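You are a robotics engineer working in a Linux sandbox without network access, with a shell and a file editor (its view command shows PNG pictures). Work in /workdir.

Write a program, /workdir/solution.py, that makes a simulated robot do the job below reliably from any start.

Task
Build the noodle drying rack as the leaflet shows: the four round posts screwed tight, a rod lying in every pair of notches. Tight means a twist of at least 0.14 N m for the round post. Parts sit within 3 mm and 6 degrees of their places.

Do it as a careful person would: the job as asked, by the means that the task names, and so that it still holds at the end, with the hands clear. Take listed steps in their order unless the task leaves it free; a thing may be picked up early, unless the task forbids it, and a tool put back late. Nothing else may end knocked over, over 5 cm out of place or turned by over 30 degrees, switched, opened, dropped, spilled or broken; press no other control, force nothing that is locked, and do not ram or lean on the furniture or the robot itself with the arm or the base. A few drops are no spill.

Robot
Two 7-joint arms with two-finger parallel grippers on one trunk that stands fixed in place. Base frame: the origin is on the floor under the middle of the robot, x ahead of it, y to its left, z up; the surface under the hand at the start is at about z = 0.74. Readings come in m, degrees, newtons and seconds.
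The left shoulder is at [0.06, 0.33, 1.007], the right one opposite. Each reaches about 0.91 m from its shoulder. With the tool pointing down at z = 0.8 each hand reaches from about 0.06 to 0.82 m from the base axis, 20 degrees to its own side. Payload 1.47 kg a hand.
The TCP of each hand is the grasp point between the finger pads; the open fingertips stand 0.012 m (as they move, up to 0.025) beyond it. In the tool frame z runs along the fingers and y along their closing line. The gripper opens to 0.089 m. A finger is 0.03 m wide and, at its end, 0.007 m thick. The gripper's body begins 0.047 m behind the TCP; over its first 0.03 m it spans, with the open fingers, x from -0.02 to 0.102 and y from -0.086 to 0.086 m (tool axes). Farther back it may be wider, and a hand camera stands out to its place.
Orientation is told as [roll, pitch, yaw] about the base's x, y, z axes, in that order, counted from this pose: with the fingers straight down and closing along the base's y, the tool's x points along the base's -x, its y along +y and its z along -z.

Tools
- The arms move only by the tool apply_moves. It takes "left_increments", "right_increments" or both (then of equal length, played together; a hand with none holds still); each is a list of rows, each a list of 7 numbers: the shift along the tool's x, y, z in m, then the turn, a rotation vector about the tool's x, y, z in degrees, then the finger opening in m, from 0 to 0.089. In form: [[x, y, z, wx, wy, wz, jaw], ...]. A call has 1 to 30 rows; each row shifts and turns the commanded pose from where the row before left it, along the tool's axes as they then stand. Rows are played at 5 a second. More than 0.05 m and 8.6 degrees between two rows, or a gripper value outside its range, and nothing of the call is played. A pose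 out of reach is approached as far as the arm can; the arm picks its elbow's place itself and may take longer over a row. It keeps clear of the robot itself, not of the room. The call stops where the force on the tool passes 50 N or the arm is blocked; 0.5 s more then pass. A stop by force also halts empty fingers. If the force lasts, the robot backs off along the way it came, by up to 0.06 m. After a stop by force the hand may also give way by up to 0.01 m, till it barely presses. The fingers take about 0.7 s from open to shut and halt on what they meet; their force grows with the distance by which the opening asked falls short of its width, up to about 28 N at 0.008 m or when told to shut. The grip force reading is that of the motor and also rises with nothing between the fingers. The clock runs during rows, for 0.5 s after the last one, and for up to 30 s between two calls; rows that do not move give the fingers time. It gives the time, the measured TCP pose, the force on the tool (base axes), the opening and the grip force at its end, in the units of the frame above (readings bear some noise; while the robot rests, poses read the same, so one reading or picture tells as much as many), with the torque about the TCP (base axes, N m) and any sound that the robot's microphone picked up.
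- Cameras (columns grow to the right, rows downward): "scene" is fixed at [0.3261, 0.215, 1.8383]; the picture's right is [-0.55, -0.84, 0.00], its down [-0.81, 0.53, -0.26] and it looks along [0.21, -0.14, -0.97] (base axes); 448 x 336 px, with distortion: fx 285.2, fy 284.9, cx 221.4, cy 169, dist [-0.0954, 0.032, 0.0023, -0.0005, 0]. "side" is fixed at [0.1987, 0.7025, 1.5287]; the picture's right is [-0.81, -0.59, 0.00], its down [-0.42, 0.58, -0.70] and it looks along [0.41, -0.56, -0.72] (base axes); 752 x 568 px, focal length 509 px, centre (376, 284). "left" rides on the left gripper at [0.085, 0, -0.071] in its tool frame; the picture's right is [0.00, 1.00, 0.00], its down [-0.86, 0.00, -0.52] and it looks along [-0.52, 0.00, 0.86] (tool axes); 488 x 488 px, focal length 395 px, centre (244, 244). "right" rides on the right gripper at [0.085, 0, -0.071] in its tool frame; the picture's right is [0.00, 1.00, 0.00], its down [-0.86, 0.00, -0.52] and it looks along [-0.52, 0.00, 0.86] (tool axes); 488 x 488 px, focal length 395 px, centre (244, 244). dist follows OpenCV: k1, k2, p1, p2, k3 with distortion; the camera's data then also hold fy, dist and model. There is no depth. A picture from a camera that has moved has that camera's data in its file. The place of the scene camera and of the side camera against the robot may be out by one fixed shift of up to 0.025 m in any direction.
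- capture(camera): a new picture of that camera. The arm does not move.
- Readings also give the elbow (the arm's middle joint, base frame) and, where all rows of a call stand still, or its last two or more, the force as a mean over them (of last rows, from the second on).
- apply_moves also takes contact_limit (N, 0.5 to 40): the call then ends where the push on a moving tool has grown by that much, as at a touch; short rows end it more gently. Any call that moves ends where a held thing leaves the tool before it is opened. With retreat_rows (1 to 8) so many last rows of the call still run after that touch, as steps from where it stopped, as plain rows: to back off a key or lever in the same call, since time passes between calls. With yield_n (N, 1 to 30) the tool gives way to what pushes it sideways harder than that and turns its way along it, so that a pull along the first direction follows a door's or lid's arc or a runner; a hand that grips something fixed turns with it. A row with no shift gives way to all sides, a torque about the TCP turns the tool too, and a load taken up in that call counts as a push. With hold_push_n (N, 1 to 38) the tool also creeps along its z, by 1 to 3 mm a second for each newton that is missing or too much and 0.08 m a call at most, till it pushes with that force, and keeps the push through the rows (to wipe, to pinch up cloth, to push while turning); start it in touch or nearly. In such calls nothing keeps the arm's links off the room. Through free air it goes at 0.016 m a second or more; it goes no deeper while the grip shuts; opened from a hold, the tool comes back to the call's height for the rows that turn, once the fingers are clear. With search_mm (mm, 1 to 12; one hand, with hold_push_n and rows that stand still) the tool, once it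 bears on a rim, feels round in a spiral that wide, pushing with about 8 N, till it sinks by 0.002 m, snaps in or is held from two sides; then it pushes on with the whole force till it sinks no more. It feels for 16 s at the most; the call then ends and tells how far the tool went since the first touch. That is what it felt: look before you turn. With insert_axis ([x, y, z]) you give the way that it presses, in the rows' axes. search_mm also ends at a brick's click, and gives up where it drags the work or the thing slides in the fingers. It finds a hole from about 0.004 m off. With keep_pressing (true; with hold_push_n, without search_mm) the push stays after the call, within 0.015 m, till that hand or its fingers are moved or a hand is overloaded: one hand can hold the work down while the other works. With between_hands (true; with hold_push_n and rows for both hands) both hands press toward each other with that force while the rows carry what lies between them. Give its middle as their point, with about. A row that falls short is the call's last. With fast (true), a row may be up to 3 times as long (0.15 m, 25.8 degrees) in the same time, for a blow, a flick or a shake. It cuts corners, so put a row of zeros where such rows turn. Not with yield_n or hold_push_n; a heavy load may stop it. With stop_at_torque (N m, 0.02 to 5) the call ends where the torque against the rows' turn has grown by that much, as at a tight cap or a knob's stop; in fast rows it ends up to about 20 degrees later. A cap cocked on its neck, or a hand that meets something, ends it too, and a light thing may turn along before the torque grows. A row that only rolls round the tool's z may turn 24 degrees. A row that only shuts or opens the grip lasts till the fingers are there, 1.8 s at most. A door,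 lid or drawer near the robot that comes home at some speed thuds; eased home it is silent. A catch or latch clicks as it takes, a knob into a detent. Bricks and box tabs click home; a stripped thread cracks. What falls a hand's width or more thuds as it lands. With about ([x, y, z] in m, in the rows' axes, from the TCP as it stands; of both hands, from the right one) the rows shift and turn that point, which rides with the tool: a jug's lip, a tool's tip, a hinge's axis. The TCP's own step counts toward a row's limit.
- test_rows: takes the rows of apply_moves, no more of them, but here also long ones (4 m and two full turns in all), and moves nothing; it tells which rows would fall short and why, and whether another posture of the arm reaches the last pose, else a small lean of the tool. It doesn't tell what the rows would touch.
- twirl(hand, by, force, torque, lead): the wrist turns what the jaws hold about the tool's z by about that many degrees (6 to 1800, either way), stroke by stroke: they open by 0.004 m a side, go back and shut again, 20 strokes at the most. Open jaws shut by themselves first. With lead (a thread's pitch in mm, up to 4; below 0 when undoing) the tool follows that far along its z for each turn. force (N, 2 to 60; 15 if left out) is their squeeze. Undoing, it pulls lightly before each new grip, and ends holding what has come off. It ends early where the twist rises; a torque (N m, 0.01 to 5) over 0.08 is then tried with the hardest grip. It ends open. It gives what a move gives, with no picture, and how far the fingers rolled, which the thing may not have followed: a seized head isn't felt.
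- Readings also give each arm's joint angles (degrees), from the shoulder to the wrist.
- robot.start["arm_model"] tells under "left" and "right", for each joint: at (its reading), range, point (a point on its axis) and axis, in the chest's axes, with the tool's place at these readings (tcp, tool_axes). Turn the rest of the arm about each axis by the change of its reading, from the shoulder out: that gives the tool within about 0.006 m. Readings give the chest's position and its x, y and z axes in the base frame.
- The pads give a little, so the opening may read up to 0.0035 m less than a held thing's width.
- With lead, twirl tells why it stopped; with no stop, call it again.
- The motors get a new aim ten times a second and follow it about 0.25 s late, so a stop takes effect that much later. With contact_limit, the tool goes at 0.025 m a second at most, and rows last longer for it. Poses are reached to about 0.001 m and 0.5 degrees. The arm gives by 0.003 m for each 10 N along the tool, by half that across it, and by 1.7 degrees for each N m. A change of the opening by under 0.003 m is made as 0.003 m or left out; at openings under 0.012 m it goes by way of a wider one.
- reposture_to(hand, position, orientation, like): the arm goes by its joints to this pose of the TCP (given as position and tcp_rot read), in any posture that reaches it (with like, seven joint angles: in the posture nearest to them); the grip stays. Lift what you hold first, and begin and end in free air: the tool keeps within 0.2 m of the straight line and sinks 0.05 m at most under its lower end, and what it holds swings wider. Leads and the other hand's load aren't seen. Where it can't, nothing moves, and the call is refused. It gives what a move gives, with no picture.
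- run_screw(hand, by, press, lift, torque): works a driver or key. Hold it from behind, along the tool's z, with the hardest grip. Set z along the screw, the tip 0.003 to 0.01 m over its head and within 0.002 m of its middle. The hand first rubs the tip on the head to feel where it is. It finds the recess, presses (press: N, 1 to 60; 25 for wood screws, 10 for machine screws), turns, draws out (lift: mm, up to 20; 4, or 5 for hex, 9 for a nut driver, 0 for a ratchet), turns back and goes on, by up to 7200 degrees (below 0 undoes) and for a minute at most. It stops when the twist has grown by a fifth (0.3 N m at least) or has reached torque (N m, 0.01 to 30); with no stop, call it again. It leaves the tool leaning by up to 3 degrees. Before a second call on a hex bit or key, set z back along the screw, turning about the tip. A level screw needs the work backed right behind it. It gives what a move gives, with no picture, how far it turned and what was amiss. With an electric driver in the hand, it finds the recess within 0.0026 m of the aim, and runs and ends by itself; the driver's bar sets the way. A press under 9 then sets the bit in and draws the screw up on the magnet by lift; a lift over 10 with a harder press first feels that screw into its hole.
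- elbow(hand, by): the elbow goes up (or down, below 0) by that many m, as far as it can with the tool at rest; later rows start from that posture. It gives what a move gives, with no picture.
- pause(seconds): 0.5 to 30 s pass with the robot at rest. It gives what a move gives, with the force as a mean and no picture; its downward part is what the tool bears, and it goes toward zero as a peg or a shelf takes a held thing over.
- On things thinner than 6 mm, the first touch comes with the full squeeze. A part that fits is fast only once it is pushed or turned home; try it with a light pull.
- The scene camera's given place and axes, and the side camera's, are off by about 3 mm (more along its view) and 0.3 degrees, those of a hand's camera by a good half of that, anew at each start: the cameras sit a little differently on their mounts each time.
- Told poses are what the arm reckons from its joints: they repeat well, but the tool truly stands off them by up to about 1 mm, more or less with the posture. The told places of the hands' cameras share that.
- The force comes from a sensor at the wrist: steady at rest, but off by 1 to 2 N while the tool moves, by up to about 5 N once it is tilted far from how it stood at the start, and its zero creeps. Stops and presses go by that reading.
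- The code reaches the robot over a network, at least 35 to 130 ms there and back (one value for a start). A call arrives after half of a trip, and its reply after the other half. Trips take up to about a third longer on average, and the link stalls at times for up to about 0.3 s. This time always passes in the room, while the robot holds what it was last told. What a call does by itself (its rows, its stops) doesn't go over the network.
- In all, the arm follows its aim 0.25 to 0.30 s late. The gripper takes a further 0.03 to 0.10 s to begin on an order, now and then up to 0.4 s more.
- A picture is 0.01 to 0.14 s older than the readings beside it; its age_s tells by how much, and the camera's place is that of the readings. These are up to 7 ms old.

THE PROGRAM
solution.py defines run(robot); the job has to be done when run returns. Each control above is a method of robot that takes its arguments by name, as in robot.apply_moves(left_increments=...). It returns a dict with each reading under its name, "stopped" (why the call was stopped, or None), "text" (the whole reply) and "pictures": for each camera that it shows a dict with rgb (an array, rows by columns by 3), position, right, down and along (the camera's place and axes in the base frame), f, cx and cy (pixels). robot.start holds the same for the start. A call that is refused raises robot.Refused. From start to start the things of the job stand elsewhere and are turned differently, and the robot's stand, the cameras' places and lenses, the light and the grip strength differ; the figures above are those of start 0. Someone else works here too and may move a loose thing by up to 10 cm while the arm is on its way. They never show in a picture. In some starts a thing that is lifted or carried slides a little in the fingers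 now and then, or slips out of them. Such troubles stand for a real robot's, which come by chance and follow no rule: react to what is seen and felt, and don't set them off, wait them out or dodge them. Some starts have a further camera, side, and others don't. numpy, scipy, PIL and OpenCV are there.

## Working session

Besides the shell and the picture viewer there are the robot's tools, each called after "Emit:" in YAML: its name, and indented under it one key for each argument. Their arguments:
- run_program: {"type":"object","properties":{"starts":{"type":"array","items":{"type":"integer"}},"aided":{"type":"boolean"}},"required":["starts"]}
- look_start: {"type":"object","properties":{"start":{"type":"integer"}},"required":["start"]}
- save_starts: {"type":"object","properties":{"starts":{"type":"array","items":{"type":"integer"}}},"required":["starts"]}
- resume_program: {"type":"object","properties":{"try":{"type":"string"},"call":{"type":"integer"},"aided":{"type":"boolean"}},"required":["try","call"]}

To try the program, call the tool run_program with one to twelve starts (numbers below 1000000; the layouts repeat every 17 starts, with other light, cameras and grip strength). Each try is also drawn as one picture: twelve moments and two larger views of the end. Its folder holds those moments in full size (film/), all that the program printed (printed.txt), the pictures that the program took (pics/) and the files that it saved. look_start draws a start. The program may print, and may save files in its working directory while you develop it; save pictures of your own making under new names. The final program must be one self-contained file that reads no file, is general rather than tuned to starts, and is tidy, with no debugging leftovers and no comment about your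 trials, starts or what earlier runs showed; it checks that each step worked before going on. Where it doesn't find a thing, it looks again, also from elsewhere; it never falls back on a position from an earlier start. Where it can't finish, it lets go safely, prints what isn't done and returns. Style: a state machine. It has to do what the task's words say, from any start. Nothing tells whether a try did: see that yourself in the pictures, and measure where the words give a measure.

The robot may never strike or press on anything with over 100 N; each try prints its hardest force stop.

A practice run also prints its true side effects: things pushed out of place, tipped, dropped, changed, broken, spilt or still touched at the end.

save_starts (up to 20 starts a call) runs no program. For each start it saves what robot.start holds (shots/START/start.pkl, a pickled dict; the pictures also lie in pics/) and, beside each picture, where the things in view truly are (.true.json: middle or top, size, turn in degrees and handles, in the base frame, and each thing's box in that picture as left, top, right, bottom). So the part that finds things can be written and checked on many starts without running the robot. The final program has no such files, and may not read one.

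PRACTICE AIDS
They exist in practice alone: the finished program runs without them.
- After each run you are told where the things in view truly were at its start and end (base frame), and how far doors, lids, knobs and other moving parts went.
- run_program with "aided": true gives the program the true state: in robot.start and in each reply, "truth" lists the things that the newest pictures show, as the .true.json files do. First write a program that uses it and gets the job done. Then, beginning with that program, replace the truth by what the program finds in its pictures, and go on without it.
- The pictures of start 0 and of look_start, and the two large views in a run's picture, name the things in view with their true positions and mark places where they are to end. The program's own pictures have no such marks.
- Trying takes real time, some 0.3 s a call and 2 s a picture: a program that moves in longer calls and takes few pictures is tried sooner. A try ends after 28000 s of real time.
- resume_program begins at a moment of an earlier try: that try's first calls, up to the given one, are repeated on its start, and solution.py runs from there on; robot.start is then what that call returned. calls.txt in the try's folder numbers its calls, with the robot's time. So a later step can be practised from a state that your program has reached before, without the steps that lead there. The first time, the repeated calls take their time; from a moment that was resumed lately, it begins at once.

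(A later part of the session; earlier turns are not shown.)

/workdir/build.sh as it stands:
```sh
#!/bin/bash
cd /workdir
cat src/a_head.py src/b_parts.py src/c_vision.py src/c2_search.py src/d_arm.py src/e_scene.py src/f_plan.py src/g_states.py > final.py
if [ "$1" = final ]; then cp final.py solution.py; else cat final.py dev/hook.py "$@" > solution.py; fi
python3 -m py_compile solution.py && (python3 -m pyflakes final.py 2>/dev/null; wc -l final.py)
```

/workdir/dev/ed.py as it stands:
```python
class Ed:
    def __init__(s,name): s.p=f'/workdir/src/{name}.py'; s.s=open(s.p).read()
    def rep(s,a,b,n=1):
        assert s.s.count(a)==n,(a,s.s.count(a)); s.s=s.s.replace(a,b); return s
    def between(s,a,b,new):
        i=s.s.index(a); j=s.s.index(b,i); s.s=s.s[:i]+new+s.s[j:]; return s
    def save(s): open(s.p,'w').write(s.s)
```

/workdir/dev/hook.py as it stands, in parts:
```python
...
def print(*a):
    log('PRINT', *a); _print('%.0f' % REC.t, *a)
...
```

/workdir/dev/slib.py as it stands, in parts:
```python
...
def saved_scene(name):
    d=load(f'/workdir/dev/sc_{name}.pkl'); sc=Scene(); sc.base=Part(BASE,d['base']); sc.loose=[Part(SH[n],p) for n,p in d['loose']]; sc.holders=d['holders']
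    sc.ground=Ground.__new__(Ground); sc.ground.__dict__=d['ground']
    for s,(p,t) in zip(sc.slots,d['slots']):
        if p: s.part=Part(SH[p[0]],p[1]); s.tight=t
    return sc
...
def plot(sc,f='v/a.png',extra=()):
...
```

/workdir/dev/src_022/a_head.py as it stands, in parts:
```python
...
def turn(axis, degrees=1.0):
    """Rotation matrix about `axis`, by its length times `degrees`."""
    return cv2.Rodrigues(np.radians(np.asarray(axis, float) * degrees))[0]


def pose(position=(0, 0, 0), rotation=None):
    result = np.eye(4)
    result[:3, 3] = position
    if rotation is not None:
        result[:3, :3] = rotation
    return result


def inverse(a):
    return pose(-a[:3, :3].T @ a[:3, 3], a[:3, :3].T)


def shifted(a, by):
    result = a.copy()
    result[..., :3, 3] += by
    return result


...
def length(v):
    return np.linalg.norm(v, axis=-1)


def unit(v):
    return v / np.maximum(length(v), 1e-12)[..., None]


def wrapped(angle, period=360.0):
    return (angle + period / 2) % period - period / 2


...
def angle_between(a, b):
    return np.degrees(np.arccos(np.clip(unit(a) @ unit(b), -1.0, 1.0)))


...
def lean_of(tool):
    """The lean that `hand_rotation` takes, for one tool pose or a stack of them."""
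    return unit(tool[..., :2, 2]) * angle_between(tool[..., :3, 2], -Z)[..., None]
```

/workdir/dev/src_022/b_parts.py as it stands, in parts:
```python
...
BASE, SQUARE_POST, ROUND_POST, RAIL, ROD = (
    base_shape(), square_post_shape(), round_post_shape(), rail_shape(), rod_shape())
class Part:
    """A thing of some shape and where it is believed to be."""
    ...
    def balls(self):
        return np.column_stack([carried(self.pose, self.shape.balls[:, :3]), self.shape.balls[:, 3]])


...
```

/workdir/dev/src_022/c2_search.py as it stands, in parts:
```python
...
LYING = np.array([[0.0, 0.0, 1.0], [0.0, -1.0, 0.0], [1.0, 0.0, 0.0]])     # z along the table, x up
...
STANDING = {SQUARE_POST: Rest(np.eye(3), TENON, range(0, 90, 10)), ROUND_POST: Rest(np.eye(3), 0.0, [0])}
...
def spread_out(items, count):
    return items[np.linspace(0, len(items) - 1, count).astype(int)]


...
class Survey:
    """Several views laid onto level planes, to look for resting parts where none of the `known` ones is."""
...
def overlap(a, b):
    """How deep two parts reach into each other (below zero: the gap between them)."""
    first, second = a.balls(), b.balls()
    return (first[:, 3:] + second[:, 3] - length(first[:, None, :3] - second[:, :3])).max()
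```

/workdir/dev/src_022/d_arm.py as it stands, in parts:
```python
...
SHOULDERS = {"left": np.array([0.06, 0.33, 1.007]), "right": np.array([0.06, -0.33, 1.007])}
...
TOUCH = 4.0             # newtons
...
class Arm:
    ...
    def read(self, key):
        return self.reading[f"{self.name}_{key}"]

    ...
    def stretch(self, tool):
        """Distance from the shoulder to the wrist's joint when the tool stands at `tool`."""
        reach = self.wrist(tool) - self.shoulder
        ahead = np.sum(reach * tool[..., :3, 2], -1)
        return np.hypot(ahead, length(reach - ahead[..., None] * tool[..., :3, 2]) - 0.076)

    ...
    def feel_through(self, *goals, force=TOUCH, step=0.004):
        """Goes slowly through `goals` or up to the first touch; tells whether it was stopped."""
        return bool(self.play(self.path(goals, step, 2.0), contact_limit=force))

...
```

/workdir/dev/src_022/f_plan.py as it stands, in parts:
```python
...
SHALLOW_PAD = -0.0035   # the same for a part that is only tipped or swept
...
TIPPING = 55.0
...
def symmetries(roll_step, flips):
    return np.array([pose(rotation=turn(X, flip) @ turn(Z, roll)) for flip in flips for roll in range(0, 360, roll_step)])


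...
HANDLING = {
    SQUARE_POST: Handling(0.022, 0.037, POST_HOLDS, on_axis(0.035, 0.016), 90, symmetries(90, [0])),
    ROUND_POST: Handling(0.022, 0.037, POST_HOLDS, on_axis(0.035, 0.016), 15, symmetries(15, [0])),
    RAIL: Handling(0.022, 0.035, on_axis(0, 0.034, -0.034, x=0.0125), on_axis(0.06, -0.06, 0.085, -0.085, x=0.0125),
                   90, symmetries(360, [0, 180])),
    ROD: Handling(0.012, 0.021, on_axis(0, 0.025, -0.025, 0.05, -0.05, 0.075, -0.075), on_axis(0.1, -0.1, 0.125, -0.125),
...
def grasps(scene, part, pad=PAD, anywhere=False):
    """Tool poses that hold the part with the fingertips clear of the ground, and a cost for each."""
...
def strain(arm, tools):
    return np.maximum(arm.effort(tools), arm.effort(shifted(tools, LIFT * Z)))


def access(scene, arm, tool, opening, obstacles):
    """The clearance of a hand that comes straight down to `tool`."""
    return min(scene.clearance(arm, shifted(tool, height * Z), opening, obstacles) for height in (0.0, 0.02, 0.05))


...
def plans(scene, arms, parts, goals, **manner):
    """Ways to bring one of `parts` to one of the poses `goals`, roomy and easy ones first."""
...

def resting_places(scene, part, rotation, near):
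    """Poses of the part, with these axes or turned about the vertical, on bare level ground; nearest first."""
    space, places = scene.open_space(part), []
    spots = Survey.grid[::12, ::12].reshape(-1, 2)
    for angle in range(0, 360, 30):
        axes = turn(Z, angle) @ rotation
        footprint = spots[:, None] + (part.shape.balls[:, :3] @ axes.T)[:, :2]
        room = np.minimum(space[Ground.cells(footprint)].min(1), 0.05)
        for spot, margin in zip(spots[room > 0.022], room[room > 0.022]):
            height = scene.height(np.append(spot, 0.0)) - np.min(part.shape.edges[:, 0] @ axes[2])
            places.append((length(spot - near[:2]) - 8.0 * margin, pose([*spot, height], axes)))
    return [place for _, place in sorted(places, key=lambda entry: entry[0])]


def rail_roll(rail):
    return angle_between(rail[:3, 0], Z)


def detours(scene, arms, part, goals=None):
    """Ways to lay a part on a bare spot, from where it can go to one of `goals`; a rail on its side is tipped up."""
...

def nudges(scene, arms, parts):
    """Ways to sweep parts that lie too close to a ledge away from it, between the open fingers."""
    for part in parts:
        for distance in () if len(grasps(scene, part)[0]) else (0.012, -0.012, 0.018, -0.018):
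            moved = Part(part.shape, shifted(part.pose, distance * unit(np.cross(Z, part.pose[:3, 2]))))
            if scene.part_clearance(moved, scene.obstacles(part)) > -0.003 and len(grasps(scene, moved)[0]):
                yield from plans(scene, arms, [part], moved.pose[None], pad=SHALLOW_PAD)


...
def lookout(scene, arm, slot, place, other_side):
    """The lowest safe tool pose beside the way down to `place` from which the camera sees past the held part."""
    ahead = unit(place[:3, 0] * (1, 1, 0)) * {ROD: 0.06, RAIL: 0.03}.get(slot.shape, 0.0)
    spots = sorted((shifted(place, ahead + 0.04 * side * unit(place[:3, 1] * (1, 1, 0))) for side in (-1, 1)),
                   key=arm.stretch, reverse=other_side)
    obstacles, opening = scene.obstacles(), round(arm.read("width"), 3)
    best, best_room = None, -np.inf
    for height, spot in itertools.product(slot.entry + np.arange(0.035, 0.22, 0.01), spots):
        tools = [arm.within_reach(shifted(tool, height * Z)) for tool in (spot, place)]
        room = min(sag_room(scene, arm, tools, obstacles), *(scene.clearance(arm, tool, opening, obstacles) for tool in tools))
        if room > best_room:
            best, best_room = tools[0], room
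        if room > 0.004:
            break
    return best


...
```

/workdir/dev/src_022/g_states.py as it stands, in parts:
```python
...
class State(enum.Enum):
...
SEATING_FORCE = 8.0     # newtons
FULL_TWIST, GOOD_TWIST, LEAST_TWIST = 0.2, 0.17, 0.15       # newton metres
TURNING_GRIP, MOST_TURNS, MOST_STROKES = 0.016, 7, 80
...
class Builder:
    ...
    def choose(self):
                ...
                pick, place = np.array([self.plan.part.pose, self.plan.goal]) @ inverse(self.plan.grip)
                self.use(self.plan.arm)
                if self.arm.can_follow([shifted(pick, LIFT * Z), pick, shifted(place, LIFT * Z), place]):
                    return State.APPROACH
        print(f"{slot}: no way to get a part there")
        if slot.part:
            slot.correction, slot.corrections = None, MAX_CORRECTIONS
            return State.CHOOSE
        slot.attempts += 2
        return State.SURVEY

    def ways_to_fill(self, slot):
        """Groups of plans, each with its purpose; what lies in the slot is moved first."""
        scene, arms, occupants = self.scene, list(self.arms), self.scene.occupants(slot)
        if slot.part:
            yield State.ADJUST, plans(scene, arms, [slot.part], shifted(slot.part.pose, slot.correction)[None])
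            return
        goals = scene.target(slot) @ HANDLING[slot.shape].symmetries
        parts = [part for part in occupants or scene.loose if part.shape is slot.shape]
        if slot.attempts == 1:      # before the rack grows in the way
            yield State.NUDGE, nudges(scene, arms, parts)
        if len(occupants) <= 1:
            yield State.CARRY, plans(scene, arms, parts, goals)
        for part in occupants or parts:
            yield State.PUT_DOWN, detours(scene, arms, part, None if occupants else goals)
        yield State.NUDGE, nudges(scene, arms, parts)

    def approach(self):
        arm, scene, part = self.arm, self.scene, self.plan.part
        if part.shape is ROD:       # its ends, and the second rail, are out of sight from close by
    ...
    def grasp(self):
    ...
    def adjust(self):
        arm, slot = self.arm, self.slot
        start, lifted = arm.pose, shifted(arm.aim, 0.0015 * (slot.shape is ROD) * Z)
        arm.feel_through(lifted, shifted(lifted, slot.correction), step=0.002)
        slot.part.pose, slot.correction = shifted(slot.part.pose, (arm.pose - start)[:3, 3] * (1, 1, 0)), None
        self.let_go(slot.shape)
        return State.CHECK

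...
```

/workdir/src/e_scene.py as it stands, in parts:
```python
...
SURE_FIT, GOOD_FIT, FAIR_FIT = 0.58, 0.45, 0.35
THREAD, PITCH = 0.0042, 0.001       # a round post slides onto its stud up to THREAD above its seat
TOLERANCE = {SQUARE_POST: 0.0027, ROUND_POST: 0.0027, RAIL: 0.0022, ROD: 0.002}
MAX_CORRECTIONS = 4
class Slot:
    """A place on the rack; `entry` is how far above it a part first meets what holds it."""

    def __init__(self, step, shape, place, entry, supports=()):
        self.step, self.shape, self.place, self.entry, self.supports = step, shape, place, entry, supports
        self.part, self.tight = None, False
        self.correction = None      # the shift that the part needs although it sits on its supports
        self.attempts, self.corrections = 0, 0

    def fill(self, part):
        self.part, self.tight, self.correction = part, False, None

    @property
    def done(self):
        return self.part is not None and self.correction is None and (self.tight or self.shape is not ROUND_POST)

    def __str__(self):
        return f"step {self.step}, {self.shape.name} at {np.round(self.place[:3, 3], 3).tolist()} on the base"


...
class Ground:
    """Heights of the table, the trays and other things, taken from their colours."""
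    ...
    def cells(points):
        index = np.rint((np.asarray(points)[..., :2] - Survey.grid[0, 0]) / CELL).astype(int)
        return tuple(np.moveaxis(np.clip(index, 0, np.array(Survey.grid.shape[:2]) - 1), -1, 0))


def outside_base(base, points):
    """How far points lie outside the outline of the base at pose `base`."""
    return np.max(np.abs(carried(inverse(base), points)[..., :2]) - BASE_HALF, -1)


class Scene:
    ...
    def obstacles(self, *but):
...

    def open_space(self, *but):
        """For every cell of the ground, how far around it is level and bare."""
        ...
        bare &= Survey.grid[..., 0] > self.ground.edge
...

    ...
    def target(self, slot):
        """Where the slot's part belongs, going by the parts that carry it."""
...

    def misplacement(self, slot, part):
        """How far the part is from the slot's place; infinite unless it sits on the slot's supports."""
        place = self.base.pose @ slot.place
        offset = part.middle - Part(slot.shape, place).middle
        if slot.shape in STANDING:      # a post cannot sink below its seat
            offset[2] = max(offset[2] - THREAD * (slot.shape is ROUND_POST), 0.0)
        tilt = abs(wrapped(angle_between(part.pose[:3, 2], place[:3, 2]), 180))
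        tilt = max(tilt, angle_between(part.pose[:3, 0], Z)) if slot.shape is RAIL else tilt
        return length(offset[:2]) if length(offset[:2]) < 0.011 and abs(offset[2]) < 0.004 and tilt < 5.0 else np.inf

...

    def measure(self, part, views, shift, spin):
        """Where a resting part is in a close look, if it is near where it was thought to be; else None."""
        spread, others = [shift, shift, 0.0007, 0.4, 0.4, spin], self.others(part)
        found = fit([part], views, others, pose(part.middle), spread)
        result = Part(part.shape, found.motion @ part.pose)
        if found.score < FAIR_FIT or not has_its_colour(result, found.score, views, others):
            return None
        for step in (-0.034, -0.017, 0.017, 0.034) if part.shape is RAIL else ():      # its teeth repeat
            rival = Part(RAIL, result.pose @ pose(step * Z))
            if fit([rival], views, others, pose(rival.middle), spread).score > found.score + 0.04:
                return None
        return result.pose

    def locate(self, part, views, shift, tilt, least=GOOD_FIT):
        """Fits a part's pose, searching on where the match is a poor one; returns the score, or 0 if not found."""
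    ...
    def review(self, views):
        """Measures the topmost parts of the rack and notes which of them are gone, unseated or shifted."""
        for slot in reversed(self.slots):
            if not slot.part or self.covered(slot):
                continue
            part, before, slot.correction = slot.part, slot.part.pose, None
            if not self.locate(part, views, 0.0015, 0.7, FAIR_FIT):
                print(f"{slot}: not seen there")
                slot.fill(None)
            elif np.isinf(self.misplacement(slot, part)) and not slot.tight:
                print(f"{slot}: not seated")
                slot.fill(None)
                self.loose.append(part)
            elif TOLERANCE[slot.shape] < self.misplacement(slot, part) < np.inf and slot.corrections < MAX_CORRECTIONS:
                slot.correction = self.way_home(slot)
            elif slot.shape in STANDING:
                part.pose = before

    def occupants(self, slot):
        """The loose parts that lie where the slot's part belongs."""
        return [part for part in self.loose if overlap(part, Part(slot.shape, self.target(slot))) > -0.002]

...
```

```bash
cd /workdir && cat > /tmp/e3.py <<'EOF'
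exec(open('dev/ed.py').read())
e=Ed('e_scene')
e.rep('ROUND_POST: 0.0027, RAIL: 0.0022, ROD: 0.002}','ROUND_POST: 0.0021, RAIL: 0.0022, ROD: 0.0022}')
e.between('    def misplacement(','    def measure(','''    def offset(self, slot, part):
        return part.middle - Part(slot.shape, self.base.pose @ slot.place).middle

    def misplacement(self, slot, part):
        """How far the part is from the slot's place; infinite unless it sits on the slot's supports."""
        offset, axis = self.offset(slot, part), (self.base.pose @ slot.place)[:3, 2]
        if slot.shape in STANDING:      # a post cannot sink below its seat
            seated = offset[2] < 0.004 + THREAD * (slot.shape is ROUND_POST)
        else:                           # both ends have to be in line with their notches or pins
            reach, play, rise = (0.125, 0.0055, 0.007) if slot.shape is ROD else (0.085, 0.009, 0.004)
            aside = np.abs(np.array([offset, reach * part.pose[:3, 2]]) @ np.cross(Z, axis)).sum()
            seated = aside < play and abs(offset[2]) < rise and (slot.shape is ROD or rail_roll(part.pose) < 5.0)
        level = abs(wrapped(angle_between(part.pose[:3, 2], axis), 180)) < 5.0
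        return length(offset[:2]) if seated and level and length(offset[:2]) < 0.011 else np.inf

    def way_home(self, slot):
        """The level shift that brings the slot's part to its place; a rod can only go lengthwise."""
        way, axis = -self.offset(slot, slot.part) * (1, 1, 0), (self.base.pose @ slot.place)[:3, 2]
        return axis * (way @ axis) if slot.shape is ROD else way

''')
e.between('            part, before, slot.correction =','    def occupants(','''            part, slot.correction = slot.part, None
            if not self.locate(part, views, 0.0015, 0.7, FAIR_FIT):
                print(f"{slot}: not seen there")
                slot.fill(None)
                continue
            error = self.misplacement(slot, part)
            if np.isinf(error):
                if not slot.tight:
                    print(f"{slot}: not seated")
                    slot.fill(None)
                    self.loose.append(part)
            elif slot.shape is ROD:     # its height is hard to see, and it follows the frames when they are set right
                part.pose = shifted(self.target(slot), -self.way_home(slot))
                settled = all(other.correction is None for other in self.slots if other.shape is not ROD)
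                if error > TOLERANCE[ROD] and length(self.way_home(slot)) > 0.001 and settled:
                    slot.ask_for(self.way_home(slot))
            elif error > TOLERANCE[slot.shape]:
                slot.ask_for(self.way_home(slot))
            elif slot.shape in STANDING:
                part.pose = shifted(self.base.pose @ slot.place, THREAD * (slot.shape is ROUND_POST and not slot.tight) * Z)

''')
e.rep('''    @property
    def done(self):''','''    def ask_for(self, correction):
        self.correction = correction if self.corrections < MAX_CORRECTIONS else None

    @property
    def done(self):''')
e.rep('''def outside_base(base, points):''','''def rail_roll(rail):
    return angle_between(rail[:3, 0], Z)


def outside_base(base, points):''')
e.save()
e=Ed('f_plan')
e.rep('''def rail_roll(rail):
    return angle_between(rail[:3, 0], Z)


''','')
e.between('def resting_places(','def nudges(','''def resting_places(scene, part, rotation, near, aloof=False):
    """Poses of the part, with these axes or turned about the vertical, on bare level ground; nearest first.

    If `aloof`, places far from the base and from other parts come first.
    """
    space, places = scene.open_space(part), []
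    spots = Survey.grid[::12, ::12].reshape(-1, 2)
    remote = np.maximum(np.min([length(spots - shoulder[:2]) for shoulder in SHOULDERS.values()], 0) - 0.68, 0.0)
    for angle in range(0, 360, 30):
        axes = turn(Z, angle) @ rotation
        footprint = np.pad(spots, ((0, 0), (0, 1)))[:, None] + part.shape.balls[:, :3] @ axes.T
        room = space[Ground.cells(footprint)].min(1)
        costs = length(spots - near[:2]) + 3.0 * remote - 8.0 * np.minimum(room, 0.075 if aloof else 0.05)
        costs -= aloof * 8.0 * np.minimum(outside_base(scene.base.pose, footprint).min(1), 0.09)
        for spot, cost in zip(spots[room > 0.022], costs[room > 0.022]):
            height = scene.height(np.append(spot, 0.0)) - np.min(part.shape.edges[:, 0] @ axes[2])
            places.append((cost, pose([*spot, height], axes)))
    return [place for _, place in sorted(places, key=lambda entry: entry[0])]


def detours(scene, arms, part, goals=None):
    """Ways to put a part on a bare spot from where it can go to one of `goals`, or else out of the way.

    A rail that lies on its side is tipped up.
    """
    variants = HANDLING[part.shape].symmetries[::max(1, 90 // HANDLING[part.shape].roll_step // 2)]
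    if part.shape is RAIL and rail_roll(part.pose) > 60.0:
        roll = 90.0 * round(rail_roll(part.pose) / 90.0) - TIPPING
        places = resting_places(scene, part, LYING @ turn(Z, roll), part.middle, aloof=goals is None)[:400:2]
        if places:
            yield from plans(scene, arms, [part], (np.array(places)[:, None] @ variants).reshape(-1, 4, 4), pad=SHALLOW_PAD)
        return
    if goals is None:
        places = resting_places(scene, part, np.eye(3) if part.pose[2, 2] > 0.9 else LYING, part.middle, aloof=True)
    else:
        places = resting_places(scene, part, LYING, (part.middle + scene.base.middle) / 2)
    for place in places[:420:7]:
        start, part.pose = part.pose, place
        useful = goals is None or next(plans(scene, arms, [part], goals), None)
        part.pose = start
        if useful:
            yield from itertools.islice(plans(scene, arms, [part], place @ variants, anywhere=True), 2)


def blockers(scene, arms, parts):
    """The loose parts that keep the hand from `parts`, beginning with those in the way of the freest grasp."""
    ranked = []
    for part, arm in itertools.product(parts, arms):
        neighbours = [other for other in scene.loose if other is not part and overlap(part, other) > -0.12]
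        fixed, opening = scene.obstacles(part, *neighbours), HANDLING[part.shape].opening
        tools, costs = grasps(scene, part, anywhere=True)
        costs = costs + strain(arm, tools)
        for index in spread_out(np.argsort(costs)[:np.isfinite(costs).sum()], min(np.isfinite(costs).sum(), 60)):
            if access(scene, arm, tools[index], opening, fixed) > 0.003:
                group = [other for other in neighbours if access(scene, arm, tools[index], opening, other.balls()) < 0.003]
                ranked += [(len(group) + 0.3 * costs[index], other) for other in group]
    return list(dict.fromkeys(other for _, other in sorted(ranked, key=lambda entry: entry[0])))


''')
e.between('''    ahead = unit(place[:3, 0] * (1, 1, 0))''','''    obstacles, opening = scene.obstacles(), round(arm.read("width"), 3)
    best, best_room''','''    ahead, aside = unit(place[:3, :2].T * (1, 1, 0))
    spots = [shifted(place, distance * ahead + side * aside)
             for distance in {ROD: [0.06], RAIL: [0.03]}.get(slot.shape, [0.0, 0.03]) for side in (-0.04, 0.04)]
    spots.sort(key=lambda spot: arm.stretch(spot) + 3.0 * max(scene.ground.edge + 0.13 - spot[0, 3], 0.0), reverse=other_side)
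''')
e.rep('''from which the camera sees past the held part."""''','''from which the camera sees past the held part.

    The part is not held nearer to the table's edge than it has to be.
    """''')
e.save()
e=Ed('g_states')
e.rep('FULL_TWIST, GOOD_TWIST, LEAST_TWIST = 0.2, 0.17, 0.15','FULL_TWIST, GOOD_TWIST, LEAST_TWIST = 0.2, 0.17, 0.14')
e.rep('''        slot.attempts += 2
        return State.SURVEY

    def ways_to_fill''','''        slot.attempts += 2
        scene.loose = [part for part in scene.loose if part.shape is not slot.shape]        # they are looked for afresh
        return State.SURVEY

    def ways_to_fill''')
e.rep('''            yield State.PUT_DOWN, detours(scene, arms, part, None if occupants else goals)
        yield State.NUDGE, nudges(scene, arms, parts)
''','''            yield State.PUT_DOWN, detours(scene, arms, part, None if occupants else goals)
        yield State.NUDGE, nudges(scene, arms, parts)
        for part in blockers(scene, arms, occupants or parts)[:6]:
            yield State.PUT_DOWN, detours(scene, arms, part)
''')
e.rep('''        arm.feel_through(lifted, shifted(lifted, slot.correction), step=0.002)''','''        arm.feel_through(lifted, shifted(lifted, slot.correction), force=TOUCH + 2.0, step=0.002)''')
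e.save()
EOF
python3 /tmp/e3.py && ./build.sh && cat > /tmp/a.py <<'EOF'
exec(open('/workdir/dev/slib.py').read())
sc=saved_scene('022_start116_236')
slot=[s for s in sc.slots if not s.part][0]
goals=sc.target(slot)@HANDLING[slot.shape].symmetries
extra=[]
for k in range(5):
    parts=[p for p in sc.loose if p.shape is slot.shape]
    t=time.time(); p=next(plans(sc,arms,parts,goals),None); print('direct',p and p.cost,time.time()-t)
    if p: break
    t=time.time(); p=next(detours(sc,arms,parts[0],goals),None); print('detour',p and (p.cost,p.goal[:3,3]),time.time()-t)
    if p: extra.append(Part(parts[0].shape,p.goal)); break
    t=time.time(); B=blockers(sc,arms,parts); print([(b.shape.name,b.middle) for b in B],time.time()-t)
    for b in B[:6]:
        t=time.time(); p=next(detours(sc,arms,b),None); print('  ',b.shape.name,p and (p.arm.name,p.cost,p.goal[:3,3],lean_of(b.pose@inverse(p.grip))),time.time()-t)
        if p: b.pose=p.goal; break
plot(sc,extra=extra)
EOF
python3 /tmp/a.py
```

```text
2066 final.py
direct None 0.01758718490600586
detour None 2.1935172080993652
[('rail', array([ 0.5985, -0.3107,  0.7601])), ('round post', array([ 0.7404, -0.3704,  0.8117])), ('rail', array([ 0.5585, -0.3658,  0.7601])), ('round post', array([ 0.7403, -0.3103,  0.8121]))] 0.10697007179260254
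   rail ('right', 3.317871014381612, array([ 0.6  , -0.496,  0.74 ]), array([ 0.    , -0.4935])) 0.23756146430969238
direct 16.339371162720383 0.011175394058227539
```

View /workdir/v/a.png

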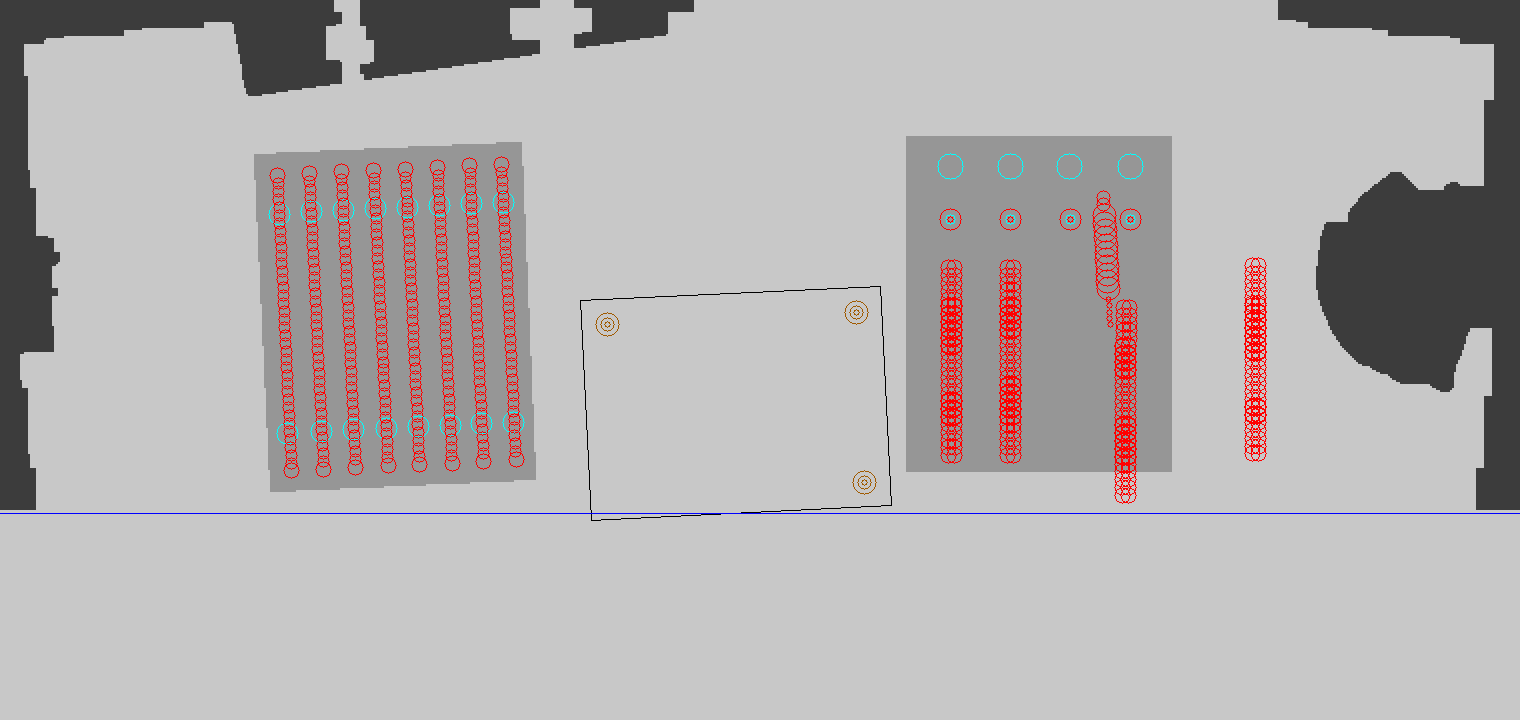

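```bash
cd /workdir && cat dev/p2.py dev/p3.py dev/p4.py | head -120; dev/lg 022_start125 740 750 200; dev/lg 022_start125 809 816 200;  dev/lg 022_start125 852 860 200
```

```text
exec(open('/workdir/dev/p1.py').read())
for s in [int(a) for a in sys.argv[1:]]:
    sc=scene_of(s); sc.ground.heights=cv2.dilate(sc.ground.heights,np.ones((3,3)))
    for k in range(3):
        pu=next(pushes(sc,arms),None)
        if not pu: break
        sc.base.pose=pu.base
    out=f'{s} '
    for sl in sc.slots:
        parts=[p for p in sc.loose if p.shape is sl.shape]
        goals=sc.target(sl)@HANDLING[sl.shape].symmetries
        t=time.time()
        nu=next(nudges(sc,arms,parts),None)
        if nu:
            print(' nudge',nu.arm.name,np.round(nu.part.middle,3),np.round((nu.goal-nu.part.pose)[:3,3],3),lean_of(nu.part.pose@inverse(nu.grip)),nu.grip[:3,3],time.time()-t); nu.part.pose=nu.goal
        pl=next(plans(sc,arms,parts,goals),None)
        if pl is None:
            print(' NONE',sl,[np.round(p.middle,3) for p in parts])
            for p in parts:
                t=time.time(); d=next(detours(sc,arms,p,goals),None); print('  detour',d and (d.arm.name,np.round(d.goal[:3,3],3)),time.time()-t)
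            sl.part=Part(sl.shape,sc.target(sl)); continue
        out+=' %d:%s%.0f/%.0f'%(sl.step,pl.arm.name[0],length(lean_of(pl.part.pose@inverse(pl.grip))),length(lean_of(pl.goal@inverse(pl.grip))))
        if sl.shape is ROD: out+='(%.2f)'%pl.part.middle[1]
        sc.loose.remove(pl.part); pl.part.pose=pl.goal; sl.part=pl.part
    print(out)
exec(open('/workdir/dev/p1.py').read())
sc=scene_of(15)
rod=min((p for p in sc.loose if p.shape is ROD),key=lambda p:p.middle[2])
print(np.round(rod.pose,3)); print('base',np.round(sc.base.pose[:3,3],3),heading(sc.base.pose[:3,0]))
for p in sc.loose:
    if p.shape is ROD: print(np.round(p.middle,3),heading(p.pose[:3,2]))
def rep():
    tools,costs=grasps(sc,rod); print(len(tools),'grasps; outside',outside_base(sc.base.pose,rod.balls()[:,:3]).min())
    ob=sc.obstacles(rod)
    for arm in arms:
        ok=np.isfinite(strain(arm,tools)); print(arm.name,ok.sum())
        r=[(access(sc,arm,t,0.021,ob),hand_gap(hand_boxes(0.021),t,ob),arm.forearm_gap(t,ob),sc.headroom(t,0.021),hand_gap(hand_boxes(0.021)[10:],t,rod.balls())) for t in tools[ok]]
        if r: print(np.round(sorted(r,reverse=True)[:5],4))
rep()
for k in range(3):
    pu=next(pushes(sc,arms),None)
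    if not pu: break
    sc.base.pose=pu.base
print('base',np.round(sc.base.pose[:3,3],3),heading(sc.base.pose[:3,0]))
rep()
print(sc.height(rod.balls()[:,:3]))
exec(open('/workdir/dev/p1.py').read())
M=load('dev/mounts.pkl'); s=15
D=load(f'runs/015_start{s}/data.pkl'); sv=[p for p in D['views'] if p['tag']=='survey']; B={a:white_balance([p for p in sv if p['arm']==a]) for a in('left','right')}
V=[mkview(p,M[s,p['arm']],B[p['arm']]) for p in sv]
sc=scene_of(15)
i,j=Ground.cells(np.array([[0.6,y] for y in np.arange(0.15,0.22,0.002)])); print([(round(y,3),round(float(h),3)) for y,h in zip(np.arange(0.15,0.22,0.002),sc.ground.heights[i,j])])
ims=[]
for v in V:
    c=v.project(np.array([0.6,0.17,0.748]))
    if v.covers(c,60):
        x,y=c.astype(int); im=np.clip(v.colour,0,255).astype(np.uint8).copy()
        im=cv2.resize(im[y-60:y+60,x-60:x+60],None,fx=4,fy=4,interpolation=cv2.INTER_CUBIC)
        for yy in (0.16,0.17,0.18,0.19):
            p=((v.project(np.array([0.6,yy,0.748]))-(x-60,y-60)+0.5)*4).astype(int); cv2.circle(im,tuple(p.tolist()),2,(255,0,0),-1)
        ims.append(im[...,::-1]); print(v.pose[:3,3])
save('v/a.png',ims[:6],3)
 740 1537.8 r 15 p [0.3606 -0.4709 1.11] [-5.4 14.3 159.1] F [-0.4 -0.8 -0.1] T [0.12 -0.07 0.02] w 0.0888 j [ 26 -33 21] 
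 741 1539.5 reposture right [0.3609 -0.4712 1.1096] [-5.3 14.3 159.0] [-18.6 -39.7 -7.7 131.7 1.4 74.0 -5.0] 
 742 1539.5 APPROACH left step 6 rail at [0.125 0.0 0.206]
 742 1539.5 plan left [ 0.4868 -0.2408 0.7589] cost 5.5 lean [ 8.0138 -0.6897] [7.9089 0.7867] grip [0.0319 0. 0.034 ] CARRY
 743 1546.2 l 30 p [0.4488 -0.2442 0.8537] [1.4 7.8 -178.5] F [0.2 0.7 -0.2] T [-0.1 0.02 -0.05] w 0.0356 j [31 50 80] 
 744 1547.0 l 1 p [0.4508 -0.241 0.8468] [0.9 7.6 -179.1] F [0.0 0.5 -0.3] T [-0.08 0.03 -0.03] w 0.0356 j [30 49 80] 
 745 1547.0 fit rail 1 views 1 score 0.68 312 at [ 0.4868 -0.2408 0.7589] d [-1.9 -1. 1.1] [ 0.1 0.2 -0.2]
 745 1547.0 fit rail 1 views 1 score 0.53 358 at [ 0.4509 -0.2423 0.7601] d [-0.1 -0. -0.1] [ 0.1 -0. 0. ]
 745 1547.0 fit rail 1 views 1 score 0.44 328 at [ 0.4679 -0.242 0.7601] d [-1.4 -0. -1.6] [ 0. -0. -0.]
 745 1547.0 fit rail 1 views 1 score 0.48 280 at [ 0.5019 -0.2415 0.7599] d [ 1.5 0. -0.9] [ 0. -0.1 -0. ]
 745 1547.0 fit rail 1 views 1 score 0.65 244 at [ 0.5189 -0.2413 0.7599] d [0. 0. 0.1] [0.1 0.1 0. ]
 745 1547.0 GRASP left step 6 rail at [0.125 0.0 0.206]
 746 1551.6 l 19 p [0.4487 -0.242 0.7877] [0.8 7.6 -179.1] F [0.2 0.2 0.2] T [-0.02 0.05 -0.02] w 0.0356 j [31 46 81] cl4.0 TOUCH 19
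 746 1551.6 PRINT stopped while trying to take the part: the fingers met something on the way down
 746 1551.6 RECOVER left step 6 rail at [0.125 0.0 0.206]
 747 1552.6 l 2 p [0.4487 -0.2419 0.7878] [0.9 7.6 -179.1] F [0.2 0.4 -0.3] T [-0.03 0.04 -0.03] w 0.0356 j [31 46 81] 
 748 1554.4 l 6 p [0.448 -0.242 0.8571] [0.9 7.6 -179.1] F [0.0 0.5 -0.5] T [-0.07 0.0 -0.03] w 0.0356 j [32 48 79] 
 748 1554.4 SURVEY left step 6 rail at [0.125 0.0 0.206]
 749 1561.7 l 29 p [0.4925 0.4905 1.0886] [-0.2 28.1 -170.6] F [0.6 0.0 0.1] T [-0.02 0.11 -0.04] w 0.0884 j [-27 4 -19] 
 809 1635.7 fit base 15 views 4 score 0.61 8727 at [0.4806 0.0827 0.753 ] d [0.2 0.1 0.4] [0. 0. 0.]
 809 1635.7 fit round post 1 views 4 score 0.77 288 at [0.3839 0.1987 0.94 ] d [-0.2 -0.1 1.1] [ 0.2 0. -0. ]
 809 1635.7 fit round post 1 views 4 score 0.76 258 at [0.553 0.2156 0.94 ] d [-0.4 -0.1 1. ] [ 0.2 -0.2 -0. ]
 809 1635.7 fit round post 1 views 4 score 0.73 275 at [ 0.4087 -0.0501 0.94 ] d [-0.2 -0.1 -0.7] [ 0.4 -0.1 -0. ]
 809 1635.7 fit round post 1 views 4 score 0.72 283 at [ 0.5779 -0.0332 0.94 ] d [-0.7 -0.1 0.5] [ 0.4 -0.1 -0. ]
 809 1635.7 fit rod 1 views 4 score 0.60 857 at [0.4316 0.0782 0.8822] d [ 0. -0. 0.5] [-0.1 -0. -0. ]
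 809 1635.7 fit rod 1 views 4 score 0.60 857 at [0.4316 0.0782 0.8827] d [ 0. -0. 0.] [0. 0. 0.]
 809 1635.7 fit rod 1 views 4 score 0.60 857 at [0.4316 0.0782 0.8827] d [0. 0. 0.] [-0. -0. 0.]
 809 1635.7 fit rod 1 views 4 score 0.60 857 at [0.4316 0.0782 0.8827] d [0. 0. 0.] [-0. -0. 0.]
 809 1635.7 fit rod 1 views 4 score 0.57 871 at [0.4651 0.081 0.883 ] d [-0.1 -0. 0.2] [-0.1 -0. 0. ]
 809 1635.7 fit rod 1 views 4 score 0.57 873 at [0.465 0.081 0.8832] d [-0. 0. -0.] [0. 0. 0.]
 809 1635.7 fit rod 1 views 4 score 0.57 873 at [0.465 0.081 0.8832] d [-0. 0. 0.] [-0. -0. 0.]
 809 1635.7 fit rod 1 views 4 score 0.57 873 at [0.465 0.081 0.8832] d [-0. 0. 0.] [-0. -0. 0.]
 809 1635.7 fit rod 1 views 4 score 0.56 905 at [0.4985 0.0839 0.8827] d [0.3 0.7 0.2] [0.2 0. 0.2]
 809 1635.7 fit rod 1 views 4 score 0.56 905 at [0.4989 0.0846 0.883 ] d [ 0. -0. -0.] [0. 0. 0.]
 809 1635.7 fit rod 1 views 4 score 0.56 904 at [0.4989 0.0846 0.883 ] d [ 0. -0. 0.] [0. 0. 0.]
 809 1635.7 fit rod 1 views 4 score 0.56 903 at [0.4989 0.0846 0.883 ] d [ 0. -0. 0.] [0. 0. 0.]
 809 1635.7 fit rod 1 views 4 score 0.50 900 at [0.5328 0.0872 0.8823] d [0.1 0.1 0.1] [-0.1 -0. -0. ]
 809 1635.7 fit rod 1 views 4 score 0.50 899 at [0.5329 0.0872 0.8825] d [ 0. 0. -0.] [0. 0. 0.]
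 809 1635.7 fit rod 1 views 4 score 0.50 899 at [0.5329 0.0873 0.8825] d [-0. 0. 0.] [-0. -0. -0.]
 809 1635.7 fit rod 1 views 4 score 0.50 899 at [0.5329 0.0873 0.8825] d [-0. 0. 0.] [-0. -0. -0.]
 809 1635.7 CHOOSE right step 4 rod at [0.0 -0.017 0.117]
 810 1635.7 APPROACH right step 6 rail at [0.125 0.0 0.206]
 810 1635.7 plan right [ 0.4989 -0.1985 0.7587] cost 5.6 lean [ 8.0026 -0.648 ] [7.7269 0.7717] grip [0.032 0. 0.0341] CARRY
 811 1641.1 r 12 p [0.4624 -0.1993 0.8466] [0.7 7.7 -179.8] F [-0.2 -0.4 -0.1] T [0.08 -0.02 0.03] w 0.0348 j [ 39 -20 24] 
 812 1641.1 fit rail 1 views 1 score 0.75 306 at [ 0.4989 -0.1985 0.7587] d [-0.7 -1.5 0.8] [0.2 0.3 0. ]
 812 1641.1 fit rail 1 views 1 score 0.59 355 at [ 0.4642 -0.2001 0.7595] d [0. 0. 0.2] [0.1 0. 0.1]
 812 1641.1 fit rail 1 views 1 score 0.46 330 at [ 0.4812 -0.2001 0.7594] d [-3.7 -0. 0.3] [0.1 0.1 0.1]
 812 1641.1 fit rail 1 views 1 score 0.49 274 at [ 0.5152 -0.1999 0.7594] d [ 1.7 0. -0.5] [ 0.2 -0.2 -0. ]
 812 1641.1 fit rail 1 views 1 score 0.70 237 at [ 0.5322 -0.1998 0.7594] d [ 0. 0. -0.] [0.1 0. 0. ]
 812 1641.1 GRASP right step 6 rail at [0.125 0.0 0.206]
 813 1645.5 r 19 p [0.4617 -0.2 0.7893] [0.7 7.7 -179.7] F [-0.2 -0.5 0.7] T [0.07 -0.01 0.01] w 0.0348 j [ 38 -19 21] cl4.0 TOUCH 18
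 813 1645.5 PRINT stopped while trying to take the part: the fingers met something on the way down
 813 1645.5 RECOVER right step 6 rail at [0.125 0.0 0.206]
 814 1646.6 r 2 p [0.4617 -0.2 0.7894] [0.7 7.7 -179.7] F [-0.3 -0.5 0.5] T [0.06 -0.02 0.01] w 0.0348 j [ 38 -19 21] 
 815 1648.4 r 6 p [0.462 -0.2004 0.8593] [0.6 7.8 -179.7] F [-0.4 -0.4 0.0] T [0.07 -0.07 0.01] w 0.0348 j [ 38 -19 25] 
 815 1648.4 SURVEY right step 6 rail at [0.125 0.0 0.206]
 816 1651.0 r 10 p [0.4089 -0.4603 1.0866] [-0.1 28.1 170.5] F [-0.4 -0.4 -0.6] T [0.04 -0.14 0.0] w 0.0888 j [ 17 -29 11] 
 852 1699.0 fit base 15 views 4 score 0.53 8632 at [0.4802 0.0812 0.753 ] d [ 0.3 -0.8 0.7] [ 0. 0. -0.1]
 852 1699.0 fit round post 1 views 4 score 0.66 231 at [0.3842 0.1969 0.94 ] d [-0.2 0.6 0.8] [ 0.2 0. -0. ]
 852 1699.0 fit round post 1 views 4 score 0.70 276 at [0.5534 0.2128 0.94 ] d [-0.2 0.5 0.7] [-0. 0. 0.]
 852 1699.0 fit round post 1 views 4 score 0.67 317 at [ 0.4075 -0.052 0.94 ] d [-0.1 0.5 1. ] [ 0.1 0. -0. ]
 852 1699.0 fit round post 1 views 4 score 0.67 230 at [ 0.5767 -0.0361 0.94 ] d [-0.7 0.2 0.3] [ 0.2 -0.2 -0. ]
 852 1699.0 fit rod 1 views 4 score 0.52 856 at [0.4312 0.0761 0.8827] d [0. 0.2 1.4] [-0.3 -0. 0. ]
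 852 1699.0 fit rod 1 views 4 score 0.52 860 at [0.4312 0.0763 0.884 ] d [0. 0. 0.1] [0. 0. 0.]
 852 1699.0 fit rod 1 views 4 score 0.52 858 at [0.4312 0.0763 0.884 ] d [0. 0.1 0.1] [-0.1 -0. 0. ]
 852 1699.0 fit rod 1 views 4 score 0.52 858 at [0.4312 0.0763 0.884 ] d [0. 0.1 0.1] [-0.1 -0. 0. ]
 852 1699.0 fit rod 1 views 4 score 0.47 880 at [0.4646 0.0787 0.8832] d [0. 0.4 0.7] [-0.6 -0.1 -0. ]
 852 1699.0 fit rod 1 views 4 score 0.47 880 at [0.4646 0.0792 0.8839] d [0. 0. 0.1] [0. 0. 0.]
 852 1699.0 fit rod 1 views 4 score 0.47 880 at [0.4646 0.0792 0.8839] d [-0. 0.2 -0. ] [-0.2 -0. -0. ]
 852 1699.0 fit rod 1 views 4 score 0.47 880 at [0.4646 0.0793 0.8839] d [0. 0. 0.] [-0. -0. -0.]
 852 1699.0 fit rod 1 views 4 score 0.47 865 at [0.4985 0.0821 0.883 ] d [0.2 0.4 0.6] [-0.6 -0.1 -0.1]
 852 1699.0 fit rod 1 views 4 score 0.47 861 at [0.4987 0.0825 0.8835] d [0. 0. 0.1] [0. 0. 0.]
 852 1699.0 fit rod 1 views 4 score 0.47 866 at [0.4987 0.0825 0.8836] d [-0. 0.1 -0. ] [-0.2 -0. -0. ]
 852 1699.0 fit rod 1 views 4 score 0.47 864 at [0.4987 0.0825 0.8836] d [-0. 0.1 0. ] [-0.1 -0. -0. ]
 852 1699.0 fit rod 1 views 4 score 0.43 911 at [0.5325 0.0846 0.8825] d [0.1 0.5 0.6] [-0.9 -0.1 0. ]
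 852 1699.0 fit rod 1 views 4 score 0.43 911 at [0.5326 0.085 0.8831] d [0. 0. 0.] [0. 0. 0.]
 852 1699.0 fit rod 1 views 4 score 0.43 910 at [0.5326 0.085 0.8831] d [-0. 0.2 -0. ] [-0.2 -0. -0. ]
 852 1699.0 fit rod 1 views 4 score 0.43 910 at [0.5326 0.0852 0.8831] d [0. 0. 0.] [-0. -0. -0.]
 852 1699.0 fit rail 1 views 6 score 0.74 2110 at [ 0.4868 -0.2405 0.7587] d [ 0.2 -0.1 0.3] [0.6 0. 0. ]
 852 1699.0 fit rail 1 views 6 score 0.74 1909 at [ 0.4982 -0.2 0.7594] d [ 0.7 1.2 -0.5] [-0.4 -0.1 -0. ]
 852 1699.0 fit rod 1 views 10 score 0.48 1043 at [0.5771 0.4253 0.7625] d [-0.6 1.6 -0.4] [ 0. -0.8 -0.3]
 852 1699.0 fit rod 1 views 10 score 0.48 1044 at [0.5765 0.4269 0.7621] d [-0. 0. -0.1] [0. 0. 0.]
 852 1699.0 fit rod 1 views 10 score 0.48 1044 at [0.5765 0.427 0.762 ] d [-0. -0. 0.1] [ 0. -0.1 -0. ]
 852 1699.0 fit rod 1 views 10 score 0.48 1044 at [0.5765 0.427 0.762 ] d [-0. -0. 0.] [ 0. -0.1 -0. ]
 852 1699.0 fit rod 1 views 10 score 0.43 688 at [0.576 0.4894 0.7625] d [-0.3 0.3 2. ] [-0. 1. -0.1]
 852 1699.0 fit rod 1 views 10 score 0.43 687 at [0.5757 0.4897 0.7645] d [-0. -0. 0.1] [0. 0. 0.]
 852 1699.0 fit rod 1 views 10 score 0.43 686 at [0.5756 0.4897 0.7646] d [ 0. -0.1 0.2] [-0. 0.2 0. ]
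 852 1699.0 fit rod 1 views 10 score 0.43 685 at [0.5756 0.4897 0.7646] d [ 0. -0.1 0.2] [-0. 0.2 0.1]
 852 1699.0 fit rod 1 views 10 score 0.45 835 at [0.5764 0.4572 0.7632] d [-0.2 0.7 1.2] [ 0. -0.2 -0.1]
 852 1699.0 fit rod 1 views 10 score 0.45 835 at [0.5762 0.4579 0.7644] d [-0.1 -0. 0.1] [0. 0. 0.]
 852 1699.0 fit rod 1 views 10 score 0.45 835 at [0.5762 0.4579 0.7644] d [-0. -0. 0.2] [ 0. -0. -0.]
 852 1699.0 fit rod 1 views 10 score 0.45 835 at [0.5762 0.4579 0.7644] d [-0. -0. 0.1] [ 0. -0. -0.]
 852 1699.0 fit rod 1 views 10 score 0.43 452 at [0.5753 0.5214 0.7617] d [-0.5 0.1 1.5] [ 0. -0.9 -0.2]
 852 1699.0 fit rod 1 views 10 score 0.43 452 at [0.5748 0.5215 0.7632] d [-0. -0. 0.1] [0. 0. 0.]
 852 1699.0 fit rod 1 views 10 score 0.43 450 at [0.5748 0.5215 0.7633] d [-0.1 -0.1 0.4] [ 0. -0.3 -0.1]
 852 1699.0 fit rod 1 views 10 score 0.43 452 at [0.5748 0.5215 0.7633] d [-0.1 -0. 0.2] [ 0. -0.2 -0.1]
 852 1699.0 SHIFT_BASE left step 6 rail at [0.125 0.0 0.206]
 852 1699.0 CHOOSE left step 6 rail at [0.125 0.0 0.206]
 853 1707.5 l 14 p [0.3619 0.4713 1.1099] [5.6 14.0 -159.4] F [0.5 -0.2 0.2] T [0.02 0.09 -0.01] w 0.0884 j [ 15 -28 14] 
 854 1709.0 reposture left [0.3622 0.4718 1.1103] [5.5 14.0 -159.5] [-23.0 -38.8 -4.9 131.0 4.1 74.5 -8.0] 
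 855 1709.0 APPROACH right step 6 rail at [-0.125 0.0 0.206]
 855 1709.0 plan right [ 0.4988 -0.1988 0.7589] cost 3.6 lean [ 0.0034 -0.8848] [-0.0295 -0.0028] grip [0. 0. 0.0273] CARRY
 856 1712.1 r 12 p [0.4989 -0.1973 0.8462] [0.6 -0.1 -179.8] F [-0.1 -0.3 0.3] T [0.09 -0.02 0.01] w 0.0348 j [-12 29 22] 
 857 1712.1 fit rail 1 views 1 score 0.76 348 at [ 0.4988 -0.1988 0.7589] d [-1.1 -0.9 0.5] [ 0.3 0.1 -0. ]
 857 1712.1 fit rail 1 views 1 score 0.56 365 at [ 0.4638 -0.1998 0.7595] d [-0.1 0. -0. ] [0.2 0.1 0. ]
 857 1712.1 fit rail 1 views 1 score 0.47 347 at [ 0.4808 -0.1997 0.7595] d [ 0.5 0. -0.3] [ 0.1 -0. 0. ]
 857 1712.1 fit rail 1 views 1 score 0.48 320 at [ 0.5148 -0.1996 0.7595] d [ 0.7 -0. 0.2] [0.1 0.2 0. ]
 857 1712.1 fit rail 1 views 1 score 0.64 290 at [ 0.5318 -0.1995 0.7595] d [-0. -0. -0.] [0.2 0.2 0. ]
 857 1712.1 GRASP right step 6 rail at [-0.125 0.0 0.206]
 858 1716.5 r 19 p [0.4977 -0.1999 0.7891] [0.6 -0.1 -179.9] F [-0.2 -0.5 0.8] T [0.02 -0.04 0.02] w 0.0348 j [-10 26 26] cl4.0 TOUCH 17
 858 1716.5 PRINT stopped while trying to take the part: the fingers met something on the way down
 858 1716.5 RECOVER right step 6 rail at [-0.125 0.0 0.206]
 859 1717.5 r 2 p [0.4976 -0.1997 0.7891] [0.5 0.0 -179.8] F [-0.2 -0.5 0.6] T [0.03 -0.02 0.02] w 0.0348 j [-10 26 26] 
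 860 1719.3 r 6 p [0.497 -0.1994 0.859] [0.5 0.0 -179.8] F [-0.3 -0.3 -0.2] T [0.07 -0.04 0.01] w 0.0348 j [-12 29 21] 
 860 1719.3 SURVEY right step 6 rail at [-0.125 0.0 0.206]
```

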